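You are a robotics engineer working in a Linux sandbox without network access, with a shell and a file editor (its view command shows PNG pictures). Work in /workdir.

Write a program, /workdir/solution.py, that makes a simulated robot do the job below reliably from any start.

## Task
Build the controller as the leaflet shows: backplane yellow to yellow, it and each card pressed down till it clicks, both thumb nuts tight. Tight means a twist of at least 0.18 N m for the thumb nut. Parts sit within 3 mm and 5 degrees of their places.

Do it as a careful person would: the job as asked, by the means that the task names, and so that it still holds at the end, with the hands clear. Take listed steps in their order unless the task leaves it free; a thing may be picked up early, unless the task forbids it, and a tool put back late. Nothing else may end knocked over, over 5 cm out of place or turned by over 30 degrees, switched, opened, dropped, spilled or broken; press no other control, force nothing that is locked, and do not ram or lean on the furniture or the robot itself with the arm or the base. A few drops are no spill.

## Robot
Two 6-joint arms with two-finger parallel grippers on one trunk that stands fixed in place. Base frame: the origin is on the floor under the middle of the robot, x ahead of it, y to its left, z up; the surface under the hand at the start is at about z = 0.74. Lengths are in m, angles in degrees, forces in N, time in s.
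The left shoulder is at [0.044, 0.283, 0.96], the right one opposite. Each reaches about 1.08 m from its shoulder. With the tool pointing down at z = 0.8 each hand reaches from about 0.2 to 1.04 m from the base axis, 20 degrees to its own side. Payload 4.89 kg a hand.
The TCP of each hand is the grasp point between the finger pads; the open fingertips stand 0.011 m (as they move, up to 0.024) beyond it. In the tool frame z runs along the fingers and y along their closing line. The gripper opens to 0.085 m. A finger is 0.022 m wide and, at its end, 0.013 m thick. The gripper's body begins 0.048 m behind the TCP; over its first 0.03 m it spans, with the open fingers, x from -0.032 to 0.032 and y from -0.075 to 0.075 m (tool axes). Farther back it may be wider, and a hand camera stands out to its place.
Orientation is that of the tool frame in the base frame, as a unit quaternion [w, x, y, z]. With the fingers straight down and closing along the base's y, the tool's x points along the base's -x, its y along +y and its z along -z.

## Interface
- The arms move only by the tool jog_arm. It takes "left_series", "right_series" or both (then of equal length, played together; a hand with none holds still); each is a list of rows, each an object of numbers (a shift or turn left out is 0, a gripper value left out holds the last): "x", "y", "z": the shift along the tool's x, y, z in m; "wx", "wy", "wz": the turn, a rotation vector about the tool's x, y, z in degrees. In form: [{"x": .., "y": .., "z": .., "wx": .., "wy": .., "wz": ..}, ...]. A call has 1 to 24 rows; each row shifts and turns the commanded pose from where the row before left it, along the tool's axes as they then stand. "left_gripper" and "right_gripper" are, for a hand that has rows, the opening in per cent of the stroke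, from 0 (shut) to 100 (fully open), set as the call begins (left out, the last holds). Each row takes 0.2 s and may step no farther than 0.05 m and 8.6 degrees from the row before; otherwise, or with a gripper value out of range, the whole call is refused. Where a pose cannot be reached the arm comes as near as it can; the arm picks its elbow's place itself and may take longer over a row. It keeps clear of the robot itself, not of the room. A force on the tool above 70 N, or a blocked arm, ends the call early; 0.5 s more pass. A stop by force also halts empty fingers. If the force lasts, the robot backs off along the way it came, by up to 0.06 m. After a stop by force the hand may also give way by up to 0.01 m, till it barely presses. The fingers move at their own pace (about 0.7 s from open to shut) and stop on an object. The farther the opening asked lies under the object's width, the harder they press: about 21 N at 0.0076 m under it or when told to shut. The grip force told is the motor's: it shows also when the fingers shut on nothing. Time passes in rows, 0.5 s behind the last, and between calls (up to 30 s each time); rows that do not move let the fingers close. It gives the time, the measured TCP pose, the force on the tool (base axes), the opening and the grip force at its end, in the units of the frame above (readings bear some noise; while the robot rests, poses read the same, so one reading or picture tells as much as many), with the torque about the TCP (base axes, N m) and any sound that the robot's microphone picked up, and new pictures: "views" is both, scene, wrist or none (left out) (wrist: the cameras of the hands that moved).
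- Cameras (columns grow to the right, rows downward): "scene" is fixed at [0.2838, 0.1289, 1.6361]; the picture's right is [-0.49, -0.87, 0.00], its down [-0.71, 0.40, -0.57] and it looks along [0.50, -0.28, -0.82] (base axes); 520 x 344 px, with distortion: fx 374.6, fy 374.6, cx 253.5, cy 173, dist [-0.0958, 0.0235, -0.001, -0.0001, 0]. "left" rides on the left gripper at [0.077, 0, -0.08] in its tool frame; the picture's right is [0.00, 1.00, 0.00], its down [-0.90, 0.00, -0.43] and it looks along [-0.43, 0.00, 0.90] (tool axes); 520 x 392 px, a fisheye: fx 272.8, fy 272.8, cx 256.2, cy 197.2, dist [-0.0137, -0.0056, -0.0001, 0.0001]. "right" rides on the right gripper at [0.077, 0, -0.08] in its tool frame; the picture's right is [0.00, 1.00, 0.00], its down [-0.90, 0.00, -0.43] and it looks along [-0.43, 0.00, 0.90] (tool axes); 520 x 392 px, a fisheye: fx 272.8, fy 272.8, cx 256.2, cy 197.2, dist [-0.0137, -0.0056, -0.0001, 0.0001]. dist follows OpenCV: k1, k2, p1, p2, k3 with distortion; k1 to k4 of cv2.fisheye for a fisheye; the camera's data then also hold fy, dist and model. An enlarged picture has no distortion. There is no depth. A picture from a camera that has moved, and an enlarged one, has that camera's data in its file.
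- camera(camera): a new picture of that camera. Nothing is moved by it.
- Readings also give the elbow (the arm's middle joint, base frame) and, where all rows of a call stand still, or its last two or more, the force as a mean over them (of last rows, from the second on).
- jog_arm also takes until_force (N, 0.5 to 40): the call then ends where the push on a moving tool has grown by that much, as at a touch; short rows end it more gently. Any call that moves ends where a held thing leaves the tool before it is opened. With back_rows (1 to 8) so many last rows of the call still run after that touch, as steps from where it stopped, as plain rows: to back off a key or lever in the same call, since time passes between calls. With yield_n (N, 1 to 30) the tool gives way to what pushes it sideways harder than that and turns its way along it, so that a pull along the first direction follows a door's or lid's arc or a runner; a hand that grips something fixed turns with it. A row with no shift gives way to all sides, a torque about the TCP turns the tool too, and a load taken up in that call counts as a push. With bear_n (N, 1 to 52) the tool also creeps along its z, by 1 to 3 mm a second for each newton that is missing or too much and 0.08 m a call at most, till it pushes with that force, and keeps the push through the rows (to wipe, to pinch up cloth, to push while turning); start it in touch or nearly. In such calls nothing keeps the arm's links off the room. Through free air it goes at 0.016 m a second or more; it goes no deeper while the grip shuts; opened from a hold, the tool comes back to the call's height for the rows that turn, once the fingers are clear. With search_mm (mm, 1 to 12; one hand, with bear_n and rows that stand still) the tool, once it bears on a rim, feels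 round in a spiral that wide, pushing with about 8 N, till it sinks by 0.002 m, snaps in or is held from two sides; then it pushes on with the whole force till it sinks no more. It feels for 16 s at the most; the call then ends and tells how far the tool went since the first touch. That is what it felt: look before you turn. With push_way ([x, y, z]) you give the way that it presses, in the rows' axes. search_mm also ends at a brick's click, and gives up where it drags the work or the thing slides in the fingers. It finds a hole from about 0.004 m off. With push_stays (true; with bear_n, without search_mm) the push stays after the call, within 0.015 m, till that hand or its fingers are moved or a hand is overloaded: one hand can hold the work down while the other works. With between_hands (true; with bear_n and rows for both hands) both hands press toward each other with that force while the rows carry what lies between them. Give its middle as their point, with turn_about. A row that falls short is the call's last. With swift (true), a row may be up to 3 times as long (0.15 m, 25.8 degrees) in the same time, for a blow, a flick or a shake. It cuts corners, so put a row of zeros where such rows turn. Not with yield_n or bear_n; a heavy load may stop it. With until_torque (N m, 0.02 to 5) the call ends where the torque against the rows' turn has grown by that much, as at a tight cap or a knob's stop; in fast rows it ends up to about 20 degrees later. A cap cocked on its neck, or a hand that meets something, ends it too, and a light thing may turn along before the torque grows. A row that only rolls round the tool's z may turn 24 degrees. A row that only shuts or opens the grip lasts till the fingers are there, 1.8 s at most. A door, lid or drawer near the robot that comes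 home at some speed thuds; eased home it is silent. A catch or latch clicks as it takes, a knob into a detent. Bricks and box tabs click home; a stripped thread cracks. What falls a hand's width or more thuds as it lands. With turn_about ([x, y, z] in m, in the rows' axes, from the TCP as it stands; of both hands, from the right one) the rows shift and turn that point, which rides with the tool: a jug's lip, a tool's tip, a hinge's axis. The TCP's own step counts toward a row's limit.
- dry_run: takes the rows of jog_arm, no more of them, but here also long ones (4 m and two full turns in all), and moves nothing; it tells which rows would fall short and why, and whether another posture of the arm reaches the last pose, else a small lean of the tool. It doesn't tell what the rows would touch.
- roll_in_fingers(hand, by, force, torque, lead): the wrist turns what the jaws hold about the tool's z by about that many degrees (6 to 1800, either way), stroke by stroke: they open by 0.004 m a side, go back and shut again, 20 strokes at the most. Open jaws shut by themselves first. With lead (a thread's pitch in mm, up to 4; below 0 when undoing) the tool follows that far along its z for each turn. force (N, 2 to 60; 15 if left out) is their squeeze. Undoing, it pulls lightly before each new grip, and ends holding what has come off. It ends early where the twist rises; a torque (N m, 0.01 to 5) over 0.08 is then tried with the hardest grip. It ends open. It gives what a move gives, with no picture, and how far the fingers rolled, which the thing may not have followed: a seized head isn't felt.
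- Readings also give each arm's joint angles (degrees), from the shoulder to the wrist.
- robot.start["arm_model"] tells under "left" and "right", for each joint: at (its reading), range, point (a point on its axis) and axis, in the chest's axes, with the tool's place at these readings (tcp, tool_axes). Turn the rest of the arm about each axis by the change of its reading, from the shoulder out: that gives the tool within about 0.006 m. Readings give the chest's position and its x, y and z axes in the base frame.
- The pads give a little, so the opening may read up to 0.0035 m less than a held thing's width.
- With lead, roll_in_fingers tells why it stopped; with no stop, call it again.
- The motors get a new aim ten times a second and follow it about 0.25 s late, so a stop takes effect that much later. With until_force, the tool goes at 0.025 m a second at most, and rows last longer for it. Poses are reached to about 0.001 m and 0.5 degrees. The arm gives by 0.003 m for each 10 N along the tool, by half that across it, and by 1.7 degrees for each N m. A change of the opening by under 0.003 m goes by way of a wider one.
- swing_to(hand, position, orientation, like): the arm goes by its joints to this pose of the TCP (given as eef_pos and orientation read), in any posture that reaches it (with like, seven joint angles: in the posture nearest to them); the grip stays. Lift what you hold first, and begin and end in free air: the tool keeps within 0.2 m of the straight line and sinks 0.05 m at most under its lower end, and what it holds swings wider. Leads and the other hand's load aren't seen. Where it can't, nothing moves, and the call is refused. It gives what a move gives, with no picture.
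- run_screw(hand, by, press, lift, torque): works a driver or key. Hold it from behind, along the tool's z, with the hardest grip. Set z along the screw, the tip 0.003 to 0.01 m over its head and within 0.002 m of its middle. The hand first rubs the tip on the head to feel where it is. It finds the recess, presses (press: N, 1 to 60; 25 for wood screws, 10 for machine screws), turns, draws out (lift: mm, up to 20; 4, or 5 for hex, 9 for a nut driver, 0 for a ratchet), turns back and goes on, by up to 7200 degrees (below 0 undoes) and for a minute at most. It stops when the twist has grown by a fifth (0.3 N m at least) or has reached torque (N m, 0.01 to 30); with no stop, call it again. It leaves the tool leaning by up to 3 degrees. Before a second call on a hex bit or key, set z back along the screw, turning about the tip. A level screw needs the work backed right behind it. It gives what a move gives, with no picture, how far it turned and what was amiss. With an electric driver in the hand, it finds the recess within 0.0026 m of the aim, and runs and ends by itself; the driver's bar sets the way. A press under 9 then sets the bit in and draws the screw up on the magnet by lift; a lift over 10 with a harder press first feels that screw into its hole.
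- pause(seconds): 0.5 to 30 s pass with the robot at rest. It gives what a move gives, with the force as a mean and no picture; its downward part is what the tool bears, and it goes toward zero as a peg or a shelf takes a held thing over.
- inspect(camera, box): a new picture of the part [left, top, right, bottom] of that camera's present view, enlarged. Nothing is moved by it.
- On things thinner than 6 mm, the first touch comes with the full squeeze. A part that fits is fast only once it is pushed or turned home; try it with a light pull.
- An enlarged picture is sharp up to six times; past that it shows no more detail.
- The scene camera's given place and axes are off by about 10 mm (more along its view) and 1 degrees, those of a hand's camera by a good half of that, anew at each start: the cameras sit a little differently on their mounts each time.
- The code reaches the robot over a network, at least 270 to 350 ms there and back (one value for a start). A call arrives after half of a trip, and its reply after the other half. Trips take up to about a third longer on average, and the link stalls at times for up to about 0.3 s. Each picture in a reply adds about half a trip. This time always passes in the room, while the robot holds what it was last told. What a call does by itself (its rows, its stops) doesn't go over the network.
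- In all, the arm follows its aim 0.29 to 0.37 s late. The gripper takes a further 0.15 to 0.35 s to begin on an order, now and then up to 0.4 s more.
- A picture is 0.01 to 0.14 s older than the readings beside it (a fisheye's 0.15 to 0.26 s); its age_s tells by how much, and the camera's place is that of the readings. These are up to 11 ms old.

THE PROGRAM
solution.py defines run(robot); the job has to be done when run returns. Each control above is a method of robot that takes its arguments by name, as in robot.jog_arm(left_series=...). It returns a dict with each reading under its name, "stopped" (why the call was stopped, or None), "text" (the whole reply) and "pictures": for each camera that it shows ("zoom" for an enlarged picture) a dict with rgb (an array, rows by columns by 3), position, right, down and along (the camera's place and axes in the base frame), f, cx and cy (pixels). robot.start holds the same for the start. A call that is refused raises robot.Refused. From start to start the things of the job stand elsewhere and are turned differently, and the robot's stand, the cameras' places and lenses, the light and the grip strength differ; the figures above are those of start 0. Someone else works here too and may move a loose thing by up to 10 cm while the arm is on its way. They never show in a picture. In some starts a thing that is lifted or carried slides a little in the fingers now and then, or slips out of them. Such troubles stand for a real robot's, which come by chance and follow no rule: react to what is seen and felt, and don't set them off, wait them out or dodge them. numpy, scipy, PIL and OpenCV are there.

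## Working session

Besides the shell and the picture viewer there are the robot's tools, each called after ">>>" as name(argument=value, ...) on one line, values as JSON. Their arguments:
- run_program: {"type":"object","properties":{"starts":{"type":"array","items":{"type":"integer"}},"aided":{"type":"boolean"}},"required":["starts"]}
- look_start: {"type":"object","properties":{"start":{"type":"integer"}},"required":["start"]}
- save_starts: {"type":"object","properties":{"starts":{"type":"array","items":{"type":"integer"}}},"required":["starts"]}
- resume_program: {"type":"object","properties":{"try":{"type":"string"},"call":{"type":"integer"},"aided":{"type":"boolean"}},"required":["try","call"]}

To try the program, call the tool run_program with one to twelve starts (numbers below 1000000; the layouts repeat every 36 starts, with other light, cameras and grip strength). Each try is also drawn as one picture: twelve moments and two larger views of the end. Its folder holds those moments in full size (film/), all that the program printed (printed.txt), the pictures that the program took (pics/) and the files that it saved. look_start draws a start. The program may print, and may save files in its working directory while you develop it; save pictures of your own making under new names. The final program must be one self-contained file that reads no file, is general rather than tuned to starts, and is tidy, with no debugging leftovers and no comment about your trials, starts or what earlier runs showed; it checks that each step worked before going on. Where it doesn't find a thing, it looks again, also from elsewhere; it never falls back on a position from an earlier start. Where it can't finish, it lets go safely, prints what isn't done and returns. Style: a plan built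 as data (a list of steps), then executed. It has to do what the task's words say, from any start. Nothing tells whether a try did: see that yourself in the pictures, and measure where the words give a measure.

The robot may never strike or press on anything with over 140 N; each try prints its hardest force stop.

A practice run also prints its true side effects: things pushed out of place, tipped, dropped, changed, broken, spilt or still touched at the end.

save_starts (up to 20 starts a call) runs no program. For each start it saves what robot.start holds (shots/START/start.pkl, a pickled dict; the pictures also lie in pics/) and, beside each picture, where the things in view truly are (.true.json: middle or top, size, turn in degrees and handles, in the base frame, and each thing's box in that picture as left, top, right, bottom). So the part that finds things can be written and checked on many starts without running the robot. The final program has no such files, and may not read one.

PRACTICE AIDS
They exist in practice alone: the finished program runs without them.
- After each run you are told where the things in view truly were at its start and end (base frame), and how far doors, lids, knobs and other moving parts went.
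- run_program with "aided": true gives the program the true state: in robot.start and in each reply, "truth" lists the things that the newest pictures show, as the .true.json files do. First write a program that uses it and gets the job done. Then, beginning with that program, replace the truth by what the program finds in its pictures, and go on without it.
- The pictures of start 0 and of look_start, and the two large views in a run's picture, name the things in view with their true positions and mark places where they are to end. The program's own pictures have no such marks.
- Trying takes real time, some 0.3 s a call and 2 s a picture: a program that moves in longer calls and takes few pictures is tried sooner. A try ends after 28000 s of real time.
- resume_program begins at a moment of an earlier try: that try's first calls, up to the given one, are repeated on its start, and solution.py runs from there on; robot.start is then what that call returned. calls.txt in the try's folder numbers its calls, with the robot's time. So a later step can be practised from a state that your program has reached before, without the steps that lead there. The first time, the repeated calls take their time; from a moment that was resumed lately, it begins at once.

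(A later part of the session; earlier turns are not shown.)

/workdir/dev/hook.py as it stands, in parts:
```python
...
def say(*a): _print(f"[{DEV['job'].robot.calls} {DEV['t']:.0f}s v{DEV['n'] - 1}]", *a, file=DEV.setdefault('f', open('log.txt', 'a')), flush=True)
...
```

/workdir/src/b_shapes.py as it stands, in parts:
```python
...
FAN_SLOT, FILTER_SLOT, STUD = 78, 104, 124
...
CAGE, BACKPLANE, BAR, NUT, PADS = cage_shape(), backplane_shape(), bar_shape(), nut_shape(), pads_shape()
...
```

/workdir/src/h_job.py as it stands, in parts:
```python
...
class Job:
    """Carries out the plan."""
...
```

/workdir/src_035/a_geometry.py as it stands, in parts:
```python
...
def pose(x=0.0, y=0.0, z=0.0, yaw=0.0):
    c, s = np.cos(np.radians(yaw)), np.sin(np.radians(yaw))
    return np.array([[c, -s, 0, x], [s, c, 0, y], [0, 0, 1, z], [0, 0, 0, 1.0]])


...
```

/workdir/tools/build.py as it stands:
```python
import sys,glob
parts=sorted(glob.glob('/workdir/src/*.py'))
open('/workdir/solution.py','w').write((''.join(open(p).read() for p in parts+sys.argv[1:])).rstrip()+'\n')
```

```bash
cd /workdir; cat >> dev/hook.py <<'E'
_check = Job.check_studs
def _ck(self, bar):
    seat = bar.pose
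    try: _check(self, bar); say('  studs ok')
    except Trouble: say('  studs NOT'); raise
Job.check_studs = _ck
E
cat > dev/inject2.py <<'E'


# ================================================================ bar miss and nut height injection
INJ = dict(rng=None, bar=True, nut=True)
_insert = Job.insert
def _in(self, holder, seat, entry, drop=0):
    if INJ['rng'] is None:
        INJ['rng'] = np.random.default_rng(int(abs(self.robot.start['right_ft_force'][0] * 1000 + self.robot.start['left_eef_pos'][0] * 1e5)))
    rng, part = INJ['rng'], self.load
    if part.shape is BAR and INJ['bar']:
        INJ['bar'] = False
        if rng.random() < 0.5:
            x, a = rng.choice([-STUD, STUD]), rng.choice([-3.3, 3.3]); say('WINDOW bar', x, a)
            seat = seat @ pose(x=x, yaw=a) @ pose(x=-x)
    if part.shape is NUT and INJ['nut']:
        INJ['nut'] = False
        if rng.random() < 0.6:
            z = rng.choice([-3, 3, 4.5]); say('WINDOW nut', z); part.pose = pose(z=z) @ part.pose
    return _insert(self, holder, seat, entry, drop)
Job.insert = _in
E
python3 tools/build.py dev/hook.py dev/inject2.py; sleep 330; sort -n /tmp/pa0.txt /tmp/pa1.txt | cut -c1-230
```

```text
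0 [lay nut l25 [-190. -161.]] [lay nut l5 [-49. 210.]] r r r20 r r l l r r r r l 16s
1 [lay nut l5 [-71. 147.]] [lay nut l30 [-313.  -20.]] r l l r5 r5 l15 r15 r r r25 l r 13s
2 [lay bar r [  21. -442.]] [drag cage r [-120.  -80.] turn 50] [lay nut l15 [  15. -241.]] [lay nut l10 [-176. -120.]] r r30 l25 r15 l25 l25 l25 r10 r10 r r r 129s
3 [drag cage r [-20.   0.] turn 0] [lay nut l5 [-219.    8.]] [lay nut l5 [-137. -242.]] r r5 r10 r r r5 r5 r r r r r 17s
4 [lay nut r15 [-130.  -58.]] [lay nut r25 [ -97. -159.]] r r r10 r r r r r r r r r 12s
5 [lay nut l [-297.   30.]] r l l r r l5 r5 r r r r r 10s
6 r r r r r r r r r r r r 6s
7 [drag cage r [-60.   0.] turn 0] r l l5 r r l20 r15 r r l15 r r 14s
8 [lay bar r [ 148. -360.]] [drag cage r [-100.  -40.] turn 0] [lay nut l [ -99. -341.]] r r r20 r r r10 r5 r r r r r 39s
9 [lay bar r8 [ -90. -388.]] [lay nut l [-86. -28.]] r r5 r10 r r r10 r10 r10 r10 r r r 12s
10 [drag cage r [-60.   0.] turn 0] [rake bar r30 [-34. -14.]] [lay bar r11 [-140.  -89.]] [lay nut l10 [-234.  -69.]] r l l l5 l5 l5 l10 r10 r10 r l r 48s
11 [lay nut l [-197.   31.]] r r l r r r r r r r r r 11s
12 [lay bar r11 [ -84. -495.]] [lay nut r31 [ -88. -265.]] r r10 r20 r r5 r15 r10 r10 r10 r r r 23s
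13 [lay bar r11 [-246. -226.]] r l l r5 r5 l20 r15 r r r l r 14s
14 [rake bar r20 [-60.  -8.]] [lay bar r [-115. -382.]] r r r10 r r r5 r5 r r r r r 27s
15 [lay nut r15 [-119. -363.]] r l l r r5 l15 r15 r r r l r 11s
16 [lay nut l5 [-64. 186.]] r r l r r r r r r r l r 16s
17 [lay bar r [ -91. -500.]] [lay nut l5 [-241. -245.]] r r l15 r r r10 r5 r r r r r 12s
18 [lay nut l [-145. -323.]] [lay nut l31 [-168.  157.]] r r15 l15 r5 l10 l10 l5 r r l5 r l 21s
19 [drag cage l [-20.   0.] turn 0] [lay nut r17 [  32. -701.]] r l l l l10 l10 l10 r10 r10 r30 l r 11s
21 [drag cage r [-20.   0.] turn 0] [lay nut l20 [-94. 207.]] [lay nut r15 [-216. -378.]] r r r10 r r r5 r5 r r r l r 15s
23 [drag cage l [-20.   0.] turn 0] [lay nut r35 [-242. -289.]] r l l l l l5 l5 r r r l r 10s
25 [lay bar r8 [ -97. -330.]] [lay nut l5 [  -8. -280.]] r r l5 r l l l r r r r l 13s
27 r r r r r r r r r r l r 10s
29 [lay nut l [-209.  140.]] r r l r r r r r r r l r 16s
31 [lay backplane r [37.  0.]] [lay bar r8 [-142. -541.]] r r r10 r r r5 r5 r r r r r 19s
33 [lay nut l35 [-135.  333.]] r l5 l5 r5 r5 r20 r15 r r r l r 18s
35 [drag cage r [  0. -80.] turn 0] [lay bar r19 [-174.   61.]] [lay nut l [-103. -319.]] r r r20 r r r10 r5 r r r r r 46s
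```

```bash
cd /workdir; ls runs | tail -5; cat /tmp/pa0.txt | tail -20; cat /tmp/pa1.txt | tail -20; pgrep -fa plan_all; wc -l solution.py; grep -c WINDOW solution.py
```

```text
036_start232
036_start233
036_start234
036_start235
036_start236
0 [lay nut l25 [-190. -161.]] [lay nut l5 [-49. 210.]] r r r20 r r l l r r r r l 16s
2 [lay bar r [  21. -442.]] [drag cage r [-120.  -80.] turn 50] [lay nut l15 [  15. -241.]] [lay nut l10 [-176. -120.]] r r30 l25 r15 l25 l25 l25 r10 r10 r r r 129s
4 [lay nut r15 [-130.  -58.]] [lay nut r25 [ -97. -159.]] r r r10 r r r r r r r r r 12s
6 r r r r r r r r r r r r 6s
8 [lay bar r [ 148. -360.]] [drag cage r [-100.  -40.] turn 0] [lay nut l [ -99. -341.]] r r r20 r r r10 r5 r r r r r 39s
10 [drag cage r [-60.   0.] turn 0] [rake bar r30 [-34. -14.]] [lay bar r11 [-140.  -89.]] [lay nut l10 [-234.  -69.]] r l l l5 l5 l5 l10 r10 r10 r l r 48s
12 [lay bar r11 [ -84. -495.]] [lay nut r31 [ -88. -265.]] r r10 r20 r r5 r15 r10 r10 r10 r r r 23s
14 [rake bar r20 [-60.  -8.]] [lay bar r [-115. -382.]] r r r10 r r r5 r5 r r r r r 27s
16 [lay nut l5 [-64. 186.]] r r l r r r r r r r l r 16s
18 [lay nut l [-145. -323.]] [lay nut l31 [-168.  157.]] r r15 l15 r5 l10 l10 l5 r r l5 r l 21s
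20 [lay nut r [  74. -457.]] [lay nut r [ 115. -329.]] [drag cage r [-60.   0.] turn 0] [rake bar r30 [-46. -15.]] [lay bar r11 [ -70. -585.]] r l5 l r10 r10 l15 r15 r10 r10 r r r 37s
22 r r l r r r r r r r l r 7s
24 [lay nut r10 [-119.   42.]] r r r10 r r r r r r r r r 10s
26 [lay nut l10 [-232.   61.]] [lay nut l25 [-272. -191.]] r r r r r r r r r r r r 11s
28 r l l r r l5 l5 r r r r r 7s
30 [lay nut r [   9. -489.]] [drag cage r [-80.   0.] turn 0] [rake bar r35 [-108.  -13.]] r r10 l15 r r5 r15 r10 r10 r10 r r [lay nut l41 [-321.  -47.]] r 42s
32 [lay backplane r [ 45. -76.]] [lay bar r12 [-194. -642.]] [lay nut l [-183.   86.]] r r r5 r r r r r r r r r 13s
1 [lay nut l5 [-71. 147.]] [lay nut l30 [-313.  -20.]] r l l r5 r5 l15 r15 r r r25 l r 13s
3 [drag cage r [-20.   0.] turn 0] [lay nut l5 [-219.    8.]] [lay nut l5 [-137. -242.]] r r5 r10 r r r5 r5 r r r r r 17s
5 [lay nut l [-297.   30.]] r l l r r l5 r5 r r r r r 10s
7 [drag cage r [-60.   0.] turn 0] r l l5 r r l20 r15 r r l15 r r 14s
9 [lay bar r8 [ -90. -388.]] [lay nut l [-86. -28.]] r r5 r10 r r r10 r10 r10 r10 r r r 12s
11 [lay nut l [-197.   31.]] r r l r r r r r r r r r 11s
13 [lay bar r11 [-246. -226.]] r l l r5 r5 l20 r15 r r r l r 14s
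15 [lay nut r15 [-119. -363.]] r l l r r5 l15 r15 r r r l r 11s
17 [lay bar r [ -91. -500.]] [lay nut l5 [-241. -245.]] r r l15 r r r10 r5 r r r r r 12s
19 [drag cage l [-20.   0.] turn 0] [lay nut r17 [  32. -701.]] r l l l l10 l10 l10 r10 r10 r30 l r 11s
21 [drag cage r [-20.   0.] turn 0] [lay nut l20 [-94. 207.]] [lay nut r15 [-216. -378.]] r r r10 r r r5 r5 r r r l r 15s
23 [drag cage l [-20.   0.] turn 0] [lay nut r35 [-242. -289.]] r l l l l l5 l5 r r r l r 10s
25 [lay bar r8 [ -97. -330.]] [lay nut l5 [  -8. -280.]] r r l5 r l l l r r r r l 13s
27 r r r r r r r r r r l r 10s
29 [lay nut l [-209.  140.]] r r l r r r r r r r l r 16s
31 [lay backplane r [37.  0.]] [lay bar r8 [-142. -541.]] r r r10 r r r5 r5 r r r r r 19s
33 [lay nut l35 [-135.  333.]] r l5 l5 r5 r5 r20 r15 r r r l r 18s
35 [drag cage r [  0. -80.] turn 0] [lay bar r19 [-174.   61.]] [lay nut l [-103. -319.]] r r r20 r r r10 r5 r r r r r 46s
2333 solution.py
2
```

>>> run_program(starts=[229,236,226,237,238,239,240,241,242,243,244,245], aided=true)

```text
start 229: the program ran to its end; ended at 3768 s after 1616 calls; force stops 0; side effects: none; picture: runs/037_start229/film.png
truly, at the start (base frame, m): card cage middle [0.789, -0.138, 0.799], turned -76.0 degrees; fan cassette middle [0.91, -0.405, 0.792], turned -90.0 degrees; air filter middle [0.91, -0.355, 0.792], turned -90.0 degrees; retaining bar middle [0.96, -0.074, 0.745], turned -90.0 degrees; backplane middle [0.821, -0.518, 0.746], turned -162.0 degrees; red plug-in card middle [0.79, 0.129, 0.788], turned -90.0 degrees; blue plug-in card middle [0.79, 0.234, 0.788], turned -90.0 degrees; white plug-in card middle [0.79, 0.064, 0.788], turned -90.0 degrees; green plug-in card middle [0.79, 0.2, 0.788],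 turned -90.0 degrees; green plug-in card middle [0.79, 0.098, 0.788], turned -90.0 degrees; yellow plug-in card middle [0.79, 0.164, 0.788], turned -90.0 degrees; thumb nut middle [0.668, 0.062, 0.747], turned -113.0 degrees; thumb nut middle [0.642, -0.006, 0.747], turned 134.0 degrees
truly, at the end (base frame, m): card cage middle [0.789, -0.137, 0.799], turned -76.0 degrees; fan cassette middle [0.808, -0.213, 0.795], turned -77.0 degrees; air filter middle [0.814, -0.238, 0.795], turned -76.0 degrees; retaining bar middle [0.79, -0.137, 0.847], turned 104.0 degrees; backplane middle [0.783, -0.11, 0.757], turned -76.0 degrees; red plug-in card middle [0.767, -0.045, 0.799], turned -76.0 degrees; blue plug-in card middle [0.773, -0.069, 0.799], turned -76.0 degrees; white plug-in card middle [0.78, -0.096, 0.799], turned -76.0 degrees; green plug-in card middle [0.786, -0.123, 0.799], turned -76.0 degrees; green plug-in card middle [0.793, -0.151, 0.799], turned -76.0 degrees; yellow plug-in card middle [0.8, -0.18, 0.799], turned -76.0 degrees; thumb nut middle [0.76, -0.017, 0.859], turned 48.0 degrees; thumb nut middle [0.819, -0.257, 0.859], turned -103.0 degrees
Trouble: the part slipped out of the fingers.
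Trouble: the retaining bar is not on both studs.
Trouble: the retaining bar doesn't go in.
Trouble: the retaining bar doesn't go in.
Trouble: the retaining bar doesn't go in.
Trouble: the retaining bar doesn't go in.
The controller is built.

start 236: the program ran to its end; ended at 2267 s after 890 calls; force stops 0; side effects: none; picture: runs/037_start236/film.png
truly, at the start (base frame, m): card cage middle [0.841, -0.151, 0.799], turned -90.0 degrees; fan cassette middle [0.96, -0.455, 0.792], turned -90.0 degrees; air filter middle [0.96, -0.405, 0.792], turned -90.0 degrees; retaining bar middle [1.005, -0.098, 0.745], turned -72.0 degrees; backplane middle [0.771, -0.474, 0.746], turned 97.0 degrees; red plug-in card middle [0.84, 0.079, 0.788], turned -90.0 degrees; blue plug-in card middle [0.84, 0.184, 0.788], turned -90.0 degrees; white plug-in card middle [0.84, 0.014, 0.788], turned -90.0 degrees; green plug-in card middle [0.84, 0.15, 0.788], turned -90.0 degrees; green plug-in card middle [0.84, 0.048, 0.788], turned -90.0 degrees; yellow plug-in card middle [0.84, 0.114, 0.788], turned -90.0 degrees; thumb nut middle [0.743, -0.025, 0.747], turned 54.0 degrees; thumb nut middle [0.748, -0.167, 0.747], turned 85.0 degrees
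truly, at the end (base frame, m): card cage middle [0.781, -0.152, 0.799], turned -89.0 degrees; fan cassette middle [0.782, -0.23, 0.795], turned -89.0 degrees; air filter middle [0.782, -0.255, 0.795], turned -89.0 degrees; retaining bar middle [0.794, -0.08, 0.847], turned 92.0 degrees; backplane middle [0.781, -0.124, 0.757], turned -89.0 degrees; red plug-in card middle [0.78, -0.057, 0.799], turned -89.0 degrees; blue plug-in card middle [0.78, -0.082, 0.799], turned -89.0 degrees; white plug-in card middle [0.781, -0.11, 0.799], turned -89.0 degrees; green plug-in card middle [0.782, -0.166, 0.799], turned -89.0 degrees; green plug-in card middle [0.781, -0.138, 0.799], turned -89.0 degrees; yellow plug-in card middle [0.782, -0.196, 0.799], turned -89.0 degrees; thumb nut middle [0.78, -0.028, 0.859], turned -116.0 degrees; thumb nut middle [0.783, -0.276, 0.859], turned -104.0 degrees
Trouble: the part slipped out of the fingers.
Trouble: the retaining bar is not on both studs.
Trouble: the thumb nut doesn't go in.
Trouble: the part slipped out of the fingers.
The controller is built.

start 226: the program ran to its end; ended at 1410 s after 475 calls; force stops 0; side effects: none; picture: runs/037_start226/film.png
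truly, at the start (base frame, m): card cage middle [0.842, -0.106, 0.799], turned -90.0 degrees; fan cassette middle [0.96, -0.405, 0.792], turned -90.0 degrees; air filter middle [0.96, -0.355, 0.792], turned -90.0 degrees; retaining bar middle [1.028, -0.2, 0.745], turned -68.0 degrees; backplane middle [0.849, -0.522, 0.746], turned 9.0 degrees; red plug-in card middle [0.84, 0.129, 0.788], turned -90.0 degrees; blue plug-in card middle [0.84, 0.234, 0.788], turned -90.0 degrees; white plug-in card middle [0.84, 0.064, 0.788], turned -90.0 degrees; green plug-in card middle [0.84, 0.2, 0.788], turned -90.0 degrees; green plug-in card middle [0.84, 0.098, 0.788], turned -90.0 degrees; yellow plug-in card middle [0.84, 0.164, 0.788], turned -90.0 degrees; thumb nut middle [0.966, 0.165, 0.747], turned -54.0 degrees; thumb nut middle [0.733, 0.171, 0.747], turned -70.0 degrees
truly, at the end (base frame, m): card cage middle [0.765, -0.106, 0.799], turned -90.0 degrees; fan cassette middle [0.765, -0.185, 0.795], turned -90.0 degrees; air filter middle [0.765, -0.211, 0.795], turned -90.0 degrees; retaining bar middle [0.764, -0.107, 0.847], turned 90.0 degrees; backplane middle [0.765, -0.078, 0.757], turned -90.0 degrees; red plug-in card middle [0.766, -0.011, 0.799], turned -90.0 degrees; blue plug-in card middle [0.766, -0.036, 0.799], turned -90.0 degrees; white plug-in card middle [0.766, -0.064, 0.799], turned -90.0 degrees; green plug-in card middle [0.765, -0.092, 0.799], turned -90.0 degrees; green plug-in card middle [0.765, -0.12, 0.799], turned -90.0 degrees; yellow plug-in card middle [0.765, -0.151, 0.799], turned -90.0 degrees; thumb nut middle [0.766, 0.018, 0.859], turned -160.0 degrees; thumb nut middle [0.765, -0.23, 0.859], turned 70.0 degrees
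The controller is built.

start 237: the program ran to its end; ended at 1116 s after 424 calls; force stops 0; side effects: none; picture: runs/037_start237/film.png
truly, at the start (base frame, m): card cage middle [0.792, -0.243, 0.799], turned -82.0 degrees; fan cassette middle [0.91, -0.505, 0.792], turned -90.0 degrees; air filter middle [0.91, -0.455, 0.792], turned -90.0 degrees; retaining bar middle [0.895, -0.214, 0.745], turned -91.0 degrees; backplane middle [0.823, -0.63, 0.746], turned 32.0 degrees; red plug-in card middle [0.79, 0.029, 0.788], turned -90.0 degrees; blue plug-in card middle [0.79, 0.134, 0.788], turned -90.0 degrees; white plug-in card middle [0.79, -0.036, 0.788], turned -90.0 degrees; green plug-in card middle [0.79, 0.1, 0.788], turned -90.0 degrees; green plug-in card middle [0.79, -0.002, 0.788], turned -90.0 degrees; yellow plug-in card middle [0.79, 0.064, 0.788], turned -90.0 degrees; thumb nut middle [0.966, -0.084, 0.747], turned -46.0 degrees; thumb nut middle [0.952, 0.033, 0.747], turned 163.0 degrees
truly, at the end (base frame, m): card cage middle [0.771, -0.244, 0.799], turned -83.0 degrees; fan cassette middle [0.91, -0.505, 0.792], turned -90.0 degrees; air filter middle [0.91, -0.455, 0.792], turned -90.0 degrees; retaining bar middle [0.912, -0.228, 0.745], turned 100.0 degrees; backplane middle [0.768, -0.216, 0.757], turned -83.0 degrees; red plug-in card middle [0.76, -0.15, 0.799], turned -83.0 degrees; blue plug-in card middle [0.763, -0.175, 0.799], turned -83.0 degrees; white plug-in card middle [0.766, -0.202, 0.799], turned -83.0 degrees; green plug-in card middle [0.77, -0.23, 0.799], turned -83.0 degrees; green plug-in card middle [0.773, -0.258, 0.799], turned -83.0 degrees; yellow plug-in card middle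 [0.762, 0.042, 0.775], turned 5.0 degrees; thumb nut middle [0.75, -0.461, 0.747], turned -56.0 degrees; thumb nut middle [0.842, 0.221, 0.747], turned 164.0 degrees; short blue capsule middle [0.784, 0.75, 0.825], turned 180.0 degrees
Trouble: the part slipped out of the fingers.
Stopped: can't find the yellow card.
Not done: yellow card, air filter, fan cassette, retaining bar, thumb nut, thumb nut

start 238: the program ran to its end; ended at 1248 s after 429 calls; force stops 0; side effects: none; picture: runs/037_start238/film.png
truly, at the start (base frame, m): card cage middle [0.75, -0.199, 0.799], turned -80.0 degrees; fan cassette middle [0.86, -0.455, 0.792], turned -90.0 degrees; air filter middle [0.86, -0.405, 0.792], turned -90.0 degrees; retaining bar middle [0.81, -0.028, 0.745], turned 180.0 degrees; backplane middle [0.688, -0.517, 0.746], turned 38.0 degrees; red plug-in card middle [0.74, 0.079, 0.788], turned -90.0 degrees; blue plug-in card middle [0.74, 0.184, 0.788], turned -90.0 degrees; white plug-in card middle [0.74, 0.014, 0.788], turned -90.0 degrees; green plug-in card middle [0.74, 0.15, 0.788], turned -90.0 degrees; green plug-in card middle [0.74, 0.048, 0.788], turned -90.0 degrees; yellow plug-in card middle [0.74, 0.114, 0.788], turned -90.0 degrees; thumb nut middle [0.933, -0.282, 0.747], turned 131.0 degrees; thumb nut middle [0.89, 0.097, 0.747], turned -166.0 degrees
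truly, at the end (base frame, m): card cage middle [0.749, -0.198, 0.799], turned -80.0 degrees; fan cassette middle [0.762, -0.275, 0.795], turned -80.0 degrees; air filter middle [0.767, -0.301, 0.795], turned -80.0 degrees; retaining bar middle [0.748, -0.198, 0.847], turned 100.0 degrees; backplane middle [0.744, -0.171, 0.757], turned -80.0 degrees; red plug-in card middle [0.732, -0.105, 0.799], turned -80.0 degrees; blue plug-in card middle [0.736, -0.13, 0.799], turned -80.0 degrees; white plug-in card middle [0.741, -0.157, 0.799], turned -80.0 degrees; green plug-in card middle [0.746, -0.185, 0.799], turned -80.0 degrees; green plug-in card middle [0.751, -0.212, 0.799], turned -80.0 degrees; yellow plug-in card middle [0.757, -0.242, 0.799], turned -80.0 degrees; thumb nut middle [0.771, -0.32, 0.859], turned -37.0 degrees; thumb nut middle [0.727, -0.076, 0.859], turned -5.0 degrees; short blue capsule middle [0.734, 0.8, 0.825], turned -180.0 degrees
Trouble: the retaining bar is not on both studs.
The controller is built.

start 239: the program ran to its end; ended at 1371 s after 471 calls; force stops 0; side effects: none; picture: runs/037_start239/film.png
truly, at the start (base frame, m): card cage middle [0.802, -0.073, 0.799], turned -87.0 degrees; fan cassette middle [0.91, -0.355, 0.792], turned -90.0 degrees; air filter middle [0.91, -0.305, 0.792], turned -90.0 degrees; retaining bar middle [0.91, -0.142, 0.745], turned -86.0 degrees; backplane middle [0.726, -0.434, 0.746], turned -76.0 degrees; red plug-in card middle [0.79, 0.179, 0.788], turned -90.0 degrees; blue plug-in card middle [0.79, 0.284, 0.788], turned -90.0 degrees; white plug-in card middle [0.79, 0.114, 0.788], turned -90.0 degrees; green plug-in card middle [0.79, 0.25,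 0.788], turned -90.0 degrees; green plug-in card middle [0.79, 0.148, 0.788], turned -90.0 degrees; yellow plug-in card middle [0.79, 0.214, 0.788], turned -90.0 degrees; thumb nut middle [1.01, 0.007, 0.747], turned -101.0 degrees; thumb nut middle [0.92, 0.146, 0.747], turned -141.0 degrees
truly, at the end (base frame, m): card cage middle [0.782, -0.072, 0.799], turned -88.0 degrees; fan cassette middle [0.785, -0.15, 0.795], turned -88.0 degrees; air filter middle [0.785, -0.176, 0.795], turned -88.0 degrees; retaining bar middle [0.781, -0.072, 0.847], turned -88.0 degrees; backplane middle [0.781, -0.044, 0.757], turned -88.0 degrees; red plug-in card middle [0.779, 0.023, 0.799], turned -88.0 degrees; blue plug-in card middle [0.78, -0.002, 0.799], turned -88.0 degrees; white plug-in card middle [0.781, -0.03, 0.799], turned -88.0 degrees; green plug-in card middle [0.783, -0.086, 0.799], turned -88.0 degrees; green plug-in card middle [0.782, -0.058, 0.799], turned -88.0 degrees; yellow plug-in card middle [0.784, -0.116, 0.799], turned -88.0 degrees; thumb nut middle [0.786, -0.196, 0.859], turned 41.0 degrees; thumb nut middle [0.779, 0.052, 0.859], turned -23.0 degrees
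Trouble: the part slipped out of the fingers.
Trouble: the thumb nut lay elsewhere.
The controller is built.

start 240: the program ran to its end; ended at 1443 s after 498 calls; force stops 0; side effects: none; picture: runs/037_start240/film.png
truly, at the start (base frame, m): card cage middle [0.709, -0.234, 0.799], turned 105.0 degrees; fan cassette middle [0.86, -0.455, 0.792], turned -90.0 degrees; air filter middle [0.86, -0.405, 0.792], turned -90.0 degrees; retaining bar middle [0.88, -0.213, 0.745], turned -97.0 degrees; backplane middle [0.703, -0.502, 0.746], turned -69.0 degrees; red plug-in card middle [0.74, 0.079, 0.788], turned -90.0 degrees; blue plug-in card middle [0.74, 0.184, 0.788], turned -90.0 degrees; white plug-in card middle [0.74, 0.014, 0.788], turned -90.0 degrees; green plug-in card middle [0.74, 0.15, 0.788], turned -90.0 degrees; green plug-in card middle [0.74, 0.048, 0.788], turned -90.0 degrees; yellow plug-in card middle [0.74, 0.114, 0.788], turned -90.0 degrees; thumb nut middle [0.941, -0.109, 0.747], turned 167.0 degrees; thumb nut middle [0.946, -0.277, 0.747], turned -106.0 degrees
truly, at the end (base frame, m): card cage middle [0.709, -0.235, 0.799], turned 105.0 degrees; fan cassette middle [0.689, -0.16, 0.795], turned 105.0 degrees; air filter middle [0.683, -0.134, 0.795], turned 105.0 degrees; retaining bar middle [0.71, -0.233, 0.847], turned 105.0 degrees; backplane middle [0.716, -0.262, 0.757], turned 105.0 degrees; red plug-in card middle [0.733, -0.326, 0.799], turned 105.0 degrees; blue plug-in card middle [0.727, -0.302, 0.799], turned 105.0 degrees; white plug-in card middle [0.72, -0.275, 0.799], turned 105.0 degrees; green plug-in card middle [0.712, -0.248, 0.799], turned 104.0 degrees; green plug-in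 card middle [0.705, -0.221, 0.799], turned 105.0 degrees; yellow plug-in card middle [0.698, -0.192, 0.799], turned 105.0 degrees; thumb nut middle [0.741, -0.354, 0.859], turned -72.0 degrees; thumb nut middle [0.677, -0.115, 0.859], turned 110.0 degrees; short blue capsule middle [0.734, 0.8, 0.825], turned 180.0 degrees
Trouble: the retaining bar is not on both studs.
The controller is built.

start 241: the program ran to its end; ended at 1824 s after 752 calls; force stops 0; side effects: none; picture: runs/037_start241/film.png
truly, at the start (base frame, m): card cage middle [0.707, -0.12, 0.799], turned 95.0 degrees; fan cassette middle [0.86, -0.405, 0.792], turned -90.0 degrees; air filter middle [0.86, -0.355, 0.792], turned -90.0 degrees; retaining bar middle [0.955, -0.186, 0.745], turned 103.0 degrees; backplane middle [0.713, -0.398, 0.746], turned -60.0 degrees; red plug-in card middle [0.74, 0.129, 0.788], turned -90.0 degrees; blue plug-in card middle [0.74, 0.234, 0.788], turned -90.0 degrees; white plug-in card middle [0.74, 0.064, 0.788], turned -90.0 degrees; green plug-in card middle [0.74, 0.2, 0.788], turned -90.0 degrees; green plug-in card middle [0.74, 0.098, 0.788], turned -90.0 degrees; yellow plug-in card middle [0.74, 0.164, 0.788], turned -90.0 degrees; thumb nut middle [0.868, 0.014, 0.747], turned 128.0 degrees; thumb nut middle [0.848, 0.214, 0.747], turned -89.0 degrees
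truly, at the end (base frame, m): card cage middle [0.706, -0.12, 0.799], turned 95.0 degrees; fan cassette middle [0.7, -0.042, 0.795], turned 95.0 degrees; air filter middle [0.697, -0.017, 0.795], turned 95.0 degrees; retaining bar middle [0.749, -0.152, 0.833], turned -83.0 degrees; backplane middle [0.708, -0.148, 0.757], turned 95.0 degrees; red plug-in card middle [0.714, -0.215, 0.799], turned 95.0 degrees; blue plug-in card middle [0.712, -0.19, 0.799], turned 95.0 degrees; white plug-in card middle [0.709, -0.162, 0.799], turned 95.0 degrees; green plug-in card middle [0.705, -0.106, 0.799], turned 95.0 degrees; green plug-in card middle [0.707, -0.134, 0.799], turned 95.0 degrees; yellow plug-in card middle [0.702, -0.076, 0.799], turned 95.0 degrees; thumb nut middle [0.696, 0.003, 0.859], turned -57.0 degrees; thumb nut middle [0.716, -0.244, 0.859], turned -151.0 degrees
Trouble: the retaining bar lay elsewhere.
Trouble: the retaining bar is not on both studs.
Trouble: the thumb nut doesn't go in.
The controller is built.

start 242: the program ran to its end; ended at 8017 s after 4157 calls; force stops 0; side effects: none; picture: runs/037_start242/film.png
truly, at the start (base frame, m): card cage middle [0.809, -0.283, 0.799], turned -108.0 degrees; fan cassette middle [0.91, -0.555, 0.792], turned -90.0 degrees; air filter middle [0.91, -0.505, 0.792], turned -90.0 degrees; retaining bar middle [0.95, -0.226, 0.745], turned -84.0 degrees; backplane middle [0.764, -0.538, 0.746], turned 83.0 degrees; red plug-in card middle [0.79, -0.021, 0.788], turned -90.0 degrees; blue plug-in card middle [0.79, 0.084, 0.788], turned -90.0 degrees; white plug-in card middle [0.79, -0.086, 0.788], turned -90.0 degrees; green plug-in card middle [0.79, 0.05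, 0.788], turned -90.0 degrees; green plug-in card middle [0.79, -0.052, 0.788], turned -90.0 degrees; yellow plug-in card middle [0.79, 0.014, 0.788], turned -90.0 degrees; thumb nut middle [0.986, 0.016, 0.747], turned 170.0 degrees; thumb nut middle [0.946, 0.106, 0.747], turned 22.0 degrees
truly, at the end (base frame, m): card cage middle [0.81, -0.284, 0.799], turned -108.0 degrees; fan cassette middle [0.785, -0.358, 0.795], turned -109.0 degrees; air filter middle [0.777, -0.382, 0.795], turned -108.0 degrees; retaining bar middle [0.766, -0.553, 0.745], turned -60.0 degrees; backplane middle [0.818, -0.257, 0.757], turned -108.0 degrees; red plug-in card middle [0.839, -0.193, 0.799], turned -108.0 degrees; blue plug-in card middle [0.831, -0.217, 0.799], turned -108.0 degrees; white plug-in card middle [0.823, -0.244, 0.799], turned -108.0 degrees; green plug-in card middle [0.814, -0.27, 0.799], turned -108.0 degrees; green plug-in card middle [0.805, -0.297, 0.799], turned -108.0 degrees; yellow plug-in card middle [0.796, -0.326, 0.799], turned -108.0 degrees; thumb nut middle [0.717, -0.176, 0.747], turned 170.0 degrees; thumb nut middle [0.714, 0.168, 0.747], turned 23.0 degrees; short blue capsule middle [0.784, 0.7, 0.825], turned 180.0 degrees
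Trouble: the retaining bar is not on both studs.
Trouble: the retaining bar doesn't go in.
Trouble: the retaining bar doesn't go in.
Trouble: the retaining bar doesn't go in.
Trouble: the retaining bar doesn't go in.
Trouble: the retaining bar doesn't go in.
Trouble: the retaining bar doesn't go in.
Trouble: the retaining bar doesn't go in.
Trouble: the retaining bar doesn't go in.
Trouble: the retaining bar doesn't go in.
Trouble: the retaining bar doesn't go in.
Trouble: the retaining bar doesn't go in.
Trouble: the retaining bar doesn't go in.
Trouble: the retaining bar doesn't go in.
Trouble: the retaining bar doesn't go in.
Trouble: the retaining bar doesn't go in.
Stopped: too much went wrong.
Not done: retaining bar, thumb nut, thumb nut

start 243: the program ran to its end; ended at 624 s after 274 calls; force stops 0; side effects: none; picture: runs/037_start243/film.png
truly, at the start (base frame, m): card cage middle [0.747, -0.255, 0.799], turned -92.0 degrees; fan cassette middle [0.86, -0.505, 0.792], turned -90.0 degrees; air filter middle [0.86, -0.455, 0.792], turned -90.0 degrees; retaining bar middle [0.888, -0.122, 0.745], turned -96.0 degrees; backplane middle [0.704, -0.515, 0.746], turned 88.0 degrees; red plug-in card middle [0.74, 0.029, 0.788], turned -90.0 degrees; blue plug-in card middle [0.74, 0.134, 0.788], turned -90.0 degrees; white plug-in card middle [0.74, -0.036, 0.788], turned -90.0 degrees; green plug-in card middle [0.74, 0.1, 0.788], turned -90.0 degrees; green plug-in card middle [0.74, -0.002, 0.788], turned -90.0 degrees; yellow plug-in card middle [0.74, 0.064, 0.788], turned -90.0 degrees; thumb nut middle [0.643, 0.171, 0.747], turned 91.0 degrees; thumb nut middle [0.888, 0.174, 0.747], turned -33.0 degrees; leaflet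 middle [1.103, -0.268, 0.873], turned -82.0 degrees
truly, at the end (base frame, m): card cage middle [0.747, -0.255, 0.799], turned -92.0 degrees; fan cassette middle [0.744, -0.333, 0.795], turned -92.0 degrees; air filter middle [0.744, -0.359, 0.795], turned -92.0 degrees; retaining bar middle [0.888, -0.122, 0.745], turned -96.0 degrees; backplane middle [0.748, -0.227, 0.757], turned -92.0 degrees; red plug-in card middle [0.75, -0.16, 0.799], turned -92.0 degrees; blue plug-in card middle [0.749, -0.185, 0.799], turned -92.0 degrees; white plug-in card middle [0.748, -0.213, 0.799], turned -92.0 degrees; green plug-in card middle [0.748, -0.241, 0.799], turned -92.0 degrees; green plug-in card middle [0.747, -0.269, 0.799], turned -92.0 degrees; yellow plug-in card middle [0.746, -0.299, 0.799], turned -92.0 degrees; thumb nut middle [0.643, 0.171, 0.747], turned 91.0 degrees; thumb nut middle [0.888, 0.174, 0.747], turned -33.0 degrees; short blue capsule middle [0.734, 0.75, 0.825], turned 180.0 degrees
Trouble: the retaining bar lay elsewhere.
Stopped: the next part is out of reach.
Not done: retaining bar, thumb nut, thumb nut

start 244: the program ran to its end; ended at 1624 s after 588 calls; force stops 0; side effects: none; picture: runs/037_start244/film.png
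truly, at the start (base frame, m): card cage middle [0.743, -0.115, 0.799], turned -96.0 degrees; fan cassette middle [0.86, -0.405, 0.792], turned -90.0 degrees; air filter middle [0.86, -0.355, 0.792], turned -90.0 degrees; retaining bar middle [0.655, -0.415, 0.745], turned 83.0 degrees; backplane middle [0.89, -0.529, 0.746], turned -152.0 degrees; red plug-in card middle [0.74, 0.129, 0.788], turned -90.0 degrees; blue plug-in card middle [0.74, 0.234, 0.788], turned -90.0 degrees; white plug-in card middle [0.74, 0.064, 0.788], turned -90.0 degrees; green plug-in card middle [0.74, 0.2, 0.788], turned -90.0 degrees; green plug-in card middle [0.74, 0.098, 0.788], turned -90.0 degrees; yellow plug-in card middle [0.74, 0.164, 0.788], turned -90.0 degrees; thumb nut middle [0.87, -0.26, 0.747], turned -78.0 degrees; thumb nut middle [0.615, -0.021, 0.747], turned 143.0 degrees
truly, at the end (base frame, m): card cage middle [0.743, -0.115, 0.799], turned -96.0 degrees; fan cassette middle [0.735, -0.193, 0.795], turned -96.0 degrees; air filter middle [0.733, -0.218, 0.795], turned -96.0 degrees; retaining bar middle [0.742, -0.116, 0.847], turned -96.0 degrees; backplane middle [0.746, -0.087, 0.757], turned -96.0 degrees; red plug-in card middle [0.753, -0.02, 0.799], turned -96.0 degrees; blue plug-in card middle [0.751, -0.045, 0.799], turned -96.0 degrees; white plug-in card middle [0.748, -0.073, 0.799], turned -96.0 degrees; green plug-in card middle [0.742, -0.129, 0.799], turned -96.0 degrees; green plug-in card middle [0.745, -0.101, 0.799], turned -96.0 degrees; yellow plug-in card middle [0.739, -0.159, 0.799], turned -96.0 degrees; thumb nut middle [0.73, -0.238, 0.859], turned 81.0 degrees; thumb nut middle [0.756, 0.009, 0.859], turned -52.0 degrees
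Trouble: the retaining bar is not on both studs.
Trouble: the fingers missed the retaining bar.
The controller is built.

start 245: the program ran to its end; ended at 2347 s after 865 calls; force stops 0; side effects: none; picture: runs/037_start245/film.png
truly, at the start (base frame, m): card cage middle [0.727, -0.176, 0.799], turned -80.0 degrees; fan cassette middle [0.86, -0.455, 0.792], turned -90.0 degrees; air filter middle [0.86, -0.405, 0.792], turned -90.0 degrees; retaining bar middle [0.893, -0.22, 0.745], turned -73.0 degrees; backplane middle [0.693, -0.464, 0.746], turned -86.0 degrees; red plug-in card middle [0.74, 0.079, 0.788], turned -90.0 degrees; blue plug-in card middle [0.74, 0.184, 0.788], turned -90.0 degrees; white plug-in card middle [0.74, 0.014, 0.788], turned -90.0 degrees; green plug-in card middle [0.74, 0.15, 0.788], turned -90.0 degrees; green plug-in card middle [0.74, 0.048, 0.788], turned -90.0 degrees; yellow plug-in card middle [0.74, 0.114, 0.788], turned -90.0 degrees; thumb nut middle [0.869, 0.118, 0.747], turned 147.0 degrees; thumb nut middle [0.758, 0.306, 0.747], turned -89.0 degrees
truly, at the end (base frame, m): card cage middle [0.727, -0.176, 0.799], turned -80.0 degrees; fan cassette middle [0.742, -0.253, 0.795], turned -79.0 degrees; air filter middle [0.746, -0.278, 0.795], turned -79.0 degrees; retaining bar middle [0.727, -0.175, 0.847], turned 100.0 degrees; backplane middle [0.722, -0.149, 0.757], turned -79.0 degrees; red plug-in card middle [0.71, -0.083, 0.799], turned -80.0 degrees; blue plug-in card middle [0.714, -0.107, 0.799], turned -80.0 degrees; white plug-in card middle [0.719, -0.135, 0.799], turned -80.0 degrees; green plug-in card middle [0.73, -0.19, 0.799], turned -79.0 degrees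; green plug-in card middle [0.725, -0.162, 0.799], turned -80.0 degrees; yellow plug-in card middle [0.735, -0.22, 0.799], turned -80.0 degrees; thumb nut middle [0.75, -0.298, 0.859], turned -102.0 degrees; thumb nut middle [0.705, -0.054, 0.859], turned 40.0 degrees; short blue capsule middle [0.734, 0.8, 0.825], turned 180.0 degrees
Trouble: the part slipped out of the fingers.
Trouble: the part slipped out of the fingers.
Trouble: the part slipped out of the fingers.
Trouble: the part slipped out of the fingers.
Trouble: the retaining bar is not on both studs.
Trouble: the retaining bar doesn't go in.
The controller is built.
```

```bash
cd /workdir; cat dev/inject2.py; cat dev/hook.py; python3 dev/sum.py 037 | cut -c1-400 | head -80
```

```text
# ================================================================ bar miss and nut height injection
INJ = dict(rng=None, bar=True, nut=True)
_insert = Job.insert
def _in(self, holder, seat, entry, drop=0):
    if INJ['rng'] is None:
        INJ['rng'] = np.random.default_rng(int(abs(self.robot.start['right_ft_force'][0] * 1000 + self.robot.start['left_eef_pos'][0] * 1e5)))
    rng, part = INJ['rng'], self.load
    if part.shape is BAR and INJ['bar']:
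        INJ['bar'] = False
        if rng.random() < 0.5:
            x, a = rng.choice([-STUD, STUD]), rng.choice([-3.3, 3.3]); say('WINDOW bar', x, a)
            seat = seat @ pose(x=x, yaw=a) @ pose(x=-x)
    if part.shape is NUT and INJ['nut']:
        INJ['nut'] = False
        if rng.random() < 0.6:
            z = rng.choice([-3, 3, 4.5]); say('WINDOW nut', z); part.pose = pose(z=z) @ part.pose
    return _insert(self, holder, seat, entry, drop)
Job.insert = _in


# ================================================================ dev hook
import pickle, time, traceback, functools
np.set_printoptions(suppress=True, precision=1, linewidth=200)
DEV = dict(job=None, n=0, t=0, truth=[])
def _state(job):
    def h(t): return None if t.holder is None else t.holder.side if isinstance(t.holder, Arm) else job.bench.things.index(t.holder)
    names = {id(v): k for k, v in globals().items() if isinstance(v, Shape)} | {id(v): f"CARDS['{k}']" for k, v in CARDS.items()}
    return dict(things=[(t.name, names[id(t.shape)], t.pose.copy(), h(t), job.bench.parts.index(t) if t in job.bench.parts else None) for t in job.bench.things],
                arms={s: (a.T.copy(), a.mount.copy(), a.table_colour, a.width) for s, a in job.arms.items()}, side=job.arm.side)
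class _Robot:
    def __init__(s, robot): s.r = robot; s.start = robot.start; s.Refused = robot.Refused; s.calls = 0
    def __getattr__(s, name):
        def call(**kw):
            reply = getattr(s.r, name)(**kw); s.calls += 1
            DEV['t'] = reply.get('time', DEV['t'])
            odd = [l[:170] for l in reply['text'].split('\n') if l.startswith(('heard', 'fingers rolled')) or (l.startswith('stopped') and 'as was asked' not in l)]
            odd += [l[:250] for l in reply['text'].split('\n') if 'out of reach' in l]
            if odd: say('   !', *odd)
            if name in ('camera', 'inspect'):
                t = reply.get('truth'); t = t['things'] if isinstance(t, dict) else t
                DEV['truth'] = t or []
                pic = list(reply['pictures'].values())[0]
                pickle.dump(dict(pic=pic, state=_state(DEV['job']), truth=t, call=s.calls), open(f"view{DEV['n']:03}.pkl", 'wb')); DEV['n'] += 1
            return reply
        return call
def say(*a): _print(f"[{DEV['job'].robot.calls} {DEV['t']:.0f}s v{DEV['n'] - 1}]", *a, file=DEV.setdefault('f', open('log.txt', 'a')), flush=True)
_print = print
def print(*a, **k):
    _print(*a, **k); say('>>', *a)
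def err(thing):
    c = apply(thing.place, thing.shape.bounds.mean(0)); best = None
    for t in DEV['truth']:
        if thing.name.split()[0] in t['name'] and (thing.name != 'card rack'):
            d = c - np.array(t['centre']) * 1000
            if best is None or norm(d) < norm(best[0]): best = d, (yaw_of(thing.place) - t['yaw'] + 90) % 180 - 90, t['tilt']
    return '' if best is None else f"err {best[0]} yaw {best[1]:.1f} tilt {best[2]}"
_match = best_fit
def best_fit(view, t, things, *a):
    before = t.pose; _match(view, t, things, *a)
    say('  fit', t.name, 'HELD' if isinstance(t.holder, Arm) else '', untwist(inv(before) @ t.pose), f"sup {support([view], t, things):.2f} col {colour_match([view], t, things):.2f}", err(t))
def _trace(cls, name, show):
    f = getattr(cls, name)
    @functools.wraps(f)
    def g(self, *a, **k):
        t0 = time.process_time(); out = f(self, *a, **k); text = show(self, a, out, time.process_time() - t0)
        if text: say(text)
        return out
    setattr(cls, name, g)
def _po(T): return f"{T[:3, 3].round()} yaw {yaw_of(T):.0f} tilt {tilt_of(T):.0f}"
def _mv(m):
    if not m: return 'none'
    return f"{m.manner} {m.thing.name} {m.grip.side} lean {180 - tilt_of(m.thing.place @ m.grip.grasp):.0f} w {m.grip.hold.width:.0f} from {_po(m.thing.place)} to {_po(m.goal)}"
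def _next(s, a, o, t):
    job = DEV['job']
    pickle.dump(dict(state=_state(job), table=job.bench.table, clutter=job.bench.clutter, wall=[w.shape.boxes for w in job.bench.wall]), open(f"state{job.robot.calls:03}.pkl", 'wb'))
    return f"== {_mv(o)} ({t:.0f}s)"
_trace(Planner, 'next_move', _next)
_trace(Planner, 'rescue', lambda s, a, o, t: (o or s.bench.astray()) and _next(s, a, o, t) + ' rescue')
_trace(Arm, 'feel', lambda s, a, o, t: o and f"  touch {s.T[2, 3] - a[0][2, 3]:.1f} short F {s.force}")
_trace(Arm, 'grip', lambda s, a, o, t: f"  grip {a[0]:.0f} {ft(s)}")
def ft(a): return f"Ft {a.T[:3, :3].T @ a.force} M {a.T[:3, :3].T @ a.read('wrist_torque') * 100} w {a.width:.1f}"
_trace(Job, 'ease', lambda s, a, o, t: f"  ease {o} {ft(s.arm)}")
_trace(Job, 'slide_down', lambda s, a, o, t: f"  down at {o:.1f}")
_trace(Job, 'catch_thread', lambda s, a, o, t: f"  caught {ft(s.arm)}")
_trace(Job, 'press', lambda s, a, o, t: f"  pressed {a[0].name} latched {s.latched}")
_trace(Bench, 'find', lambda s, a, o, t: f"  find {a[1].name} {o} {_po(a[1].pose) if o else ''} {t:.0f}s")
_trace(Bench, 'guesses', lambda s, a, o, t: f"  guesses {a[1].name} at {a[2]}: {[_po(T) for T in o]} {t:.0f}s")
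_trace(Bench, 'ranked', lambda s, a, o, t: f"    ranked {[(round(float(e[0]), 2), round(tilt_of(e[1]))) for e in o[:5]]} {t:.0f}s")
_trace(Bench, 'strays', lambda s, a, o, t: f"  strays {o}")
_trace(Bench, 'confirm', lambda s, a, o, t: f"  confirm {a[1].name} {o} {_po(a[1].place)} holder {a[1].holder and a[1].holder.name} {err(a[1])} {t:.0f}s")
_init = Job.__init__
def _ini(self, robot):
    DEV['job'] = self; _init(self, _Robot(robot))
Job.__init__ = _ini
_run = run
def run(robot):
    try: _run(robot)
    except Exception:
        say(traceback.format_exc()); raise
_check = Job.check_studs
def _ck(self, bar):
    seat = bar.pose
    try: _check(self, bar); say('  studs ok')
    except Trouble: say('  studs NOT'); raise
Job.check_studs = _ck
037_start226 drag-cage drag-cage rake-bar rake-bar lay-bar lay-nut bac red blu whi gre gre yel fil ^ fan bar nut WINDOW nut 4.5 960s nut >> The controller is built. 1409s
037_start229 lay-bar bac red blu whi [slip] <v30 ok e1 t0/1 rack> whi gre gre yel fil ^ fan ^ bar WINDOW bar -124 -3.3 859s [bar is not on both studs] <v65 ok e9 t4/0> bar* [bar doesn't go in] lay-bar bar [bar doesn't go in] lay-bar bar [bar doesn't go in] lay-bar bar [bar doesn't go in] lay-bar <v138 ok e0 t0/0> bar nut nut >> The controller is built. 3767s
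037_start236 lay-nut lay-nut drag-cage rake-bar lay-bar bac red blu [slip] <v37 ok e1 t0/2 rack> blu whi gre gre yel fil ^ fan bar WINDOW bar -124 3.3 987s [bar is not on both studs] <v74 ok e69 t1/0> bar* nut [nut doesn't go in] lay-nut <v103 ok e1 t0/0> nut nut [slip] <v118 no e7 t82/0> strays <v132 ok e0 t0/0> nut >> The controller is built. 2267s
037_start237 drag-cage lay-bar lay-nut lay-nut bac red blu whi gre gre yel [slip] <v46 no e28 t77/61> <v51 no e6 t86/61> <v56 no e59 t99/61> strays <v80 no e431 t145/61> <v85 no e582 t86/61> <v95 no e370 t87/61> <v100 no e507 t101/61> <v105 no e333 t177/61> strays <v120 no e506 t101/61> <v125 no e355 t4/61> >> Stopped: can't find the yellow card. 1104s >> Not done: yellow card, air filter, fan cas
037_start238 bac red blu whi gre gre yel fil ^ fan bar WINDOW bar 124 -3.3 636s [bar is not on both studs] <v49 ok e1 t2/0> bar* nut WINDOW nut 4.5 843s nut >> The controller is built. 1248s
037_start239 drag-cage lay-nut bac [slip] <v22 ok e2 t35/35> bac* red blu whi gre gre yel fil ^ fan bar nut [nut lay elsewhere] nut nut >> The controller is built. 1370s
037_start240 lay-nut bac red blu whi gre gre yel fil ^ fan bar WINDOW bar 124 3.3 754s [bar is not on both studs] <v52 ok e11 t1/0> bar* nut WINDOW nut 3.0 984s nut >> The controller is built. 1443s
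037_start241 lay-bar lay-nut bac red blu whi ^ ^ gre gre yel fil ^ fan bar [bar lay elsewhere] bar WINDOW bar 124 -3.3 858s [bar is not on both studs] <v60 ok e10 t1/0> bar* nut WINDOW nut 3.0 1148s [nut doesn't go in] lay-nut nut nut >> The controller is built. 1824s
037_start242 lay-nut lay-nut bac red blu whi gre gre yel fil ^ fan bar WINDOW bar 124 -3.3 720s [bar is not on both studs] <v54 ok e86 t2/0> bar* [bar doesn't go in] lay-bar bar [bar doesn't go in] lay-bar bar [bar doesn't go in] lay-bar bar [bar doesn't go in] lay-bar bar [bar doesn't go in] lay-bar bar [bar doesn't go in] lay-bar bar [bar doesn't go in] lay-bar bar [bar doesn't go in] lay-bar ba
037_start243 bac red blu whi gre gre yel fil ^ fan bar [bar lay elsewhere] NONE >> Stopped: the next part is out of reach. 614s >> Not done: retaining bar, thumb nut, thumb nut
037_start244 bac red blu whi gre gre yel fil ^ fan bar WINDOW bar 124 3.3 663s [bar is not on both studs] <v50 ok e101 t9/0> bar* [fingers missed bar] <v61 ok e11 t1/0> bar* nut WINDOW nut -3.0 1221s nut >> The controller is built. 1624s
037_start245 lay-nut bac red [slip] <v23 ok e1 t0/1 rack> red blu whi gre gre [slip] <v48 ok e2 t5/6> gre* yel [slip] <v62 ok e1 t0/2 rack> yel fil ^ fan [slip] <v81 ok e1 t0/0 stand> fan bar WINDOW bar 124 -3.3 1110s [bar is not on both studs] <v99 ok e15 t0/0> bar* [bar doesn't go in] lay-bar <v124 ok e1 t0/1> bar nut WINDOW nut 3.0 1912s nut >> The controller is built. 2347s
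```

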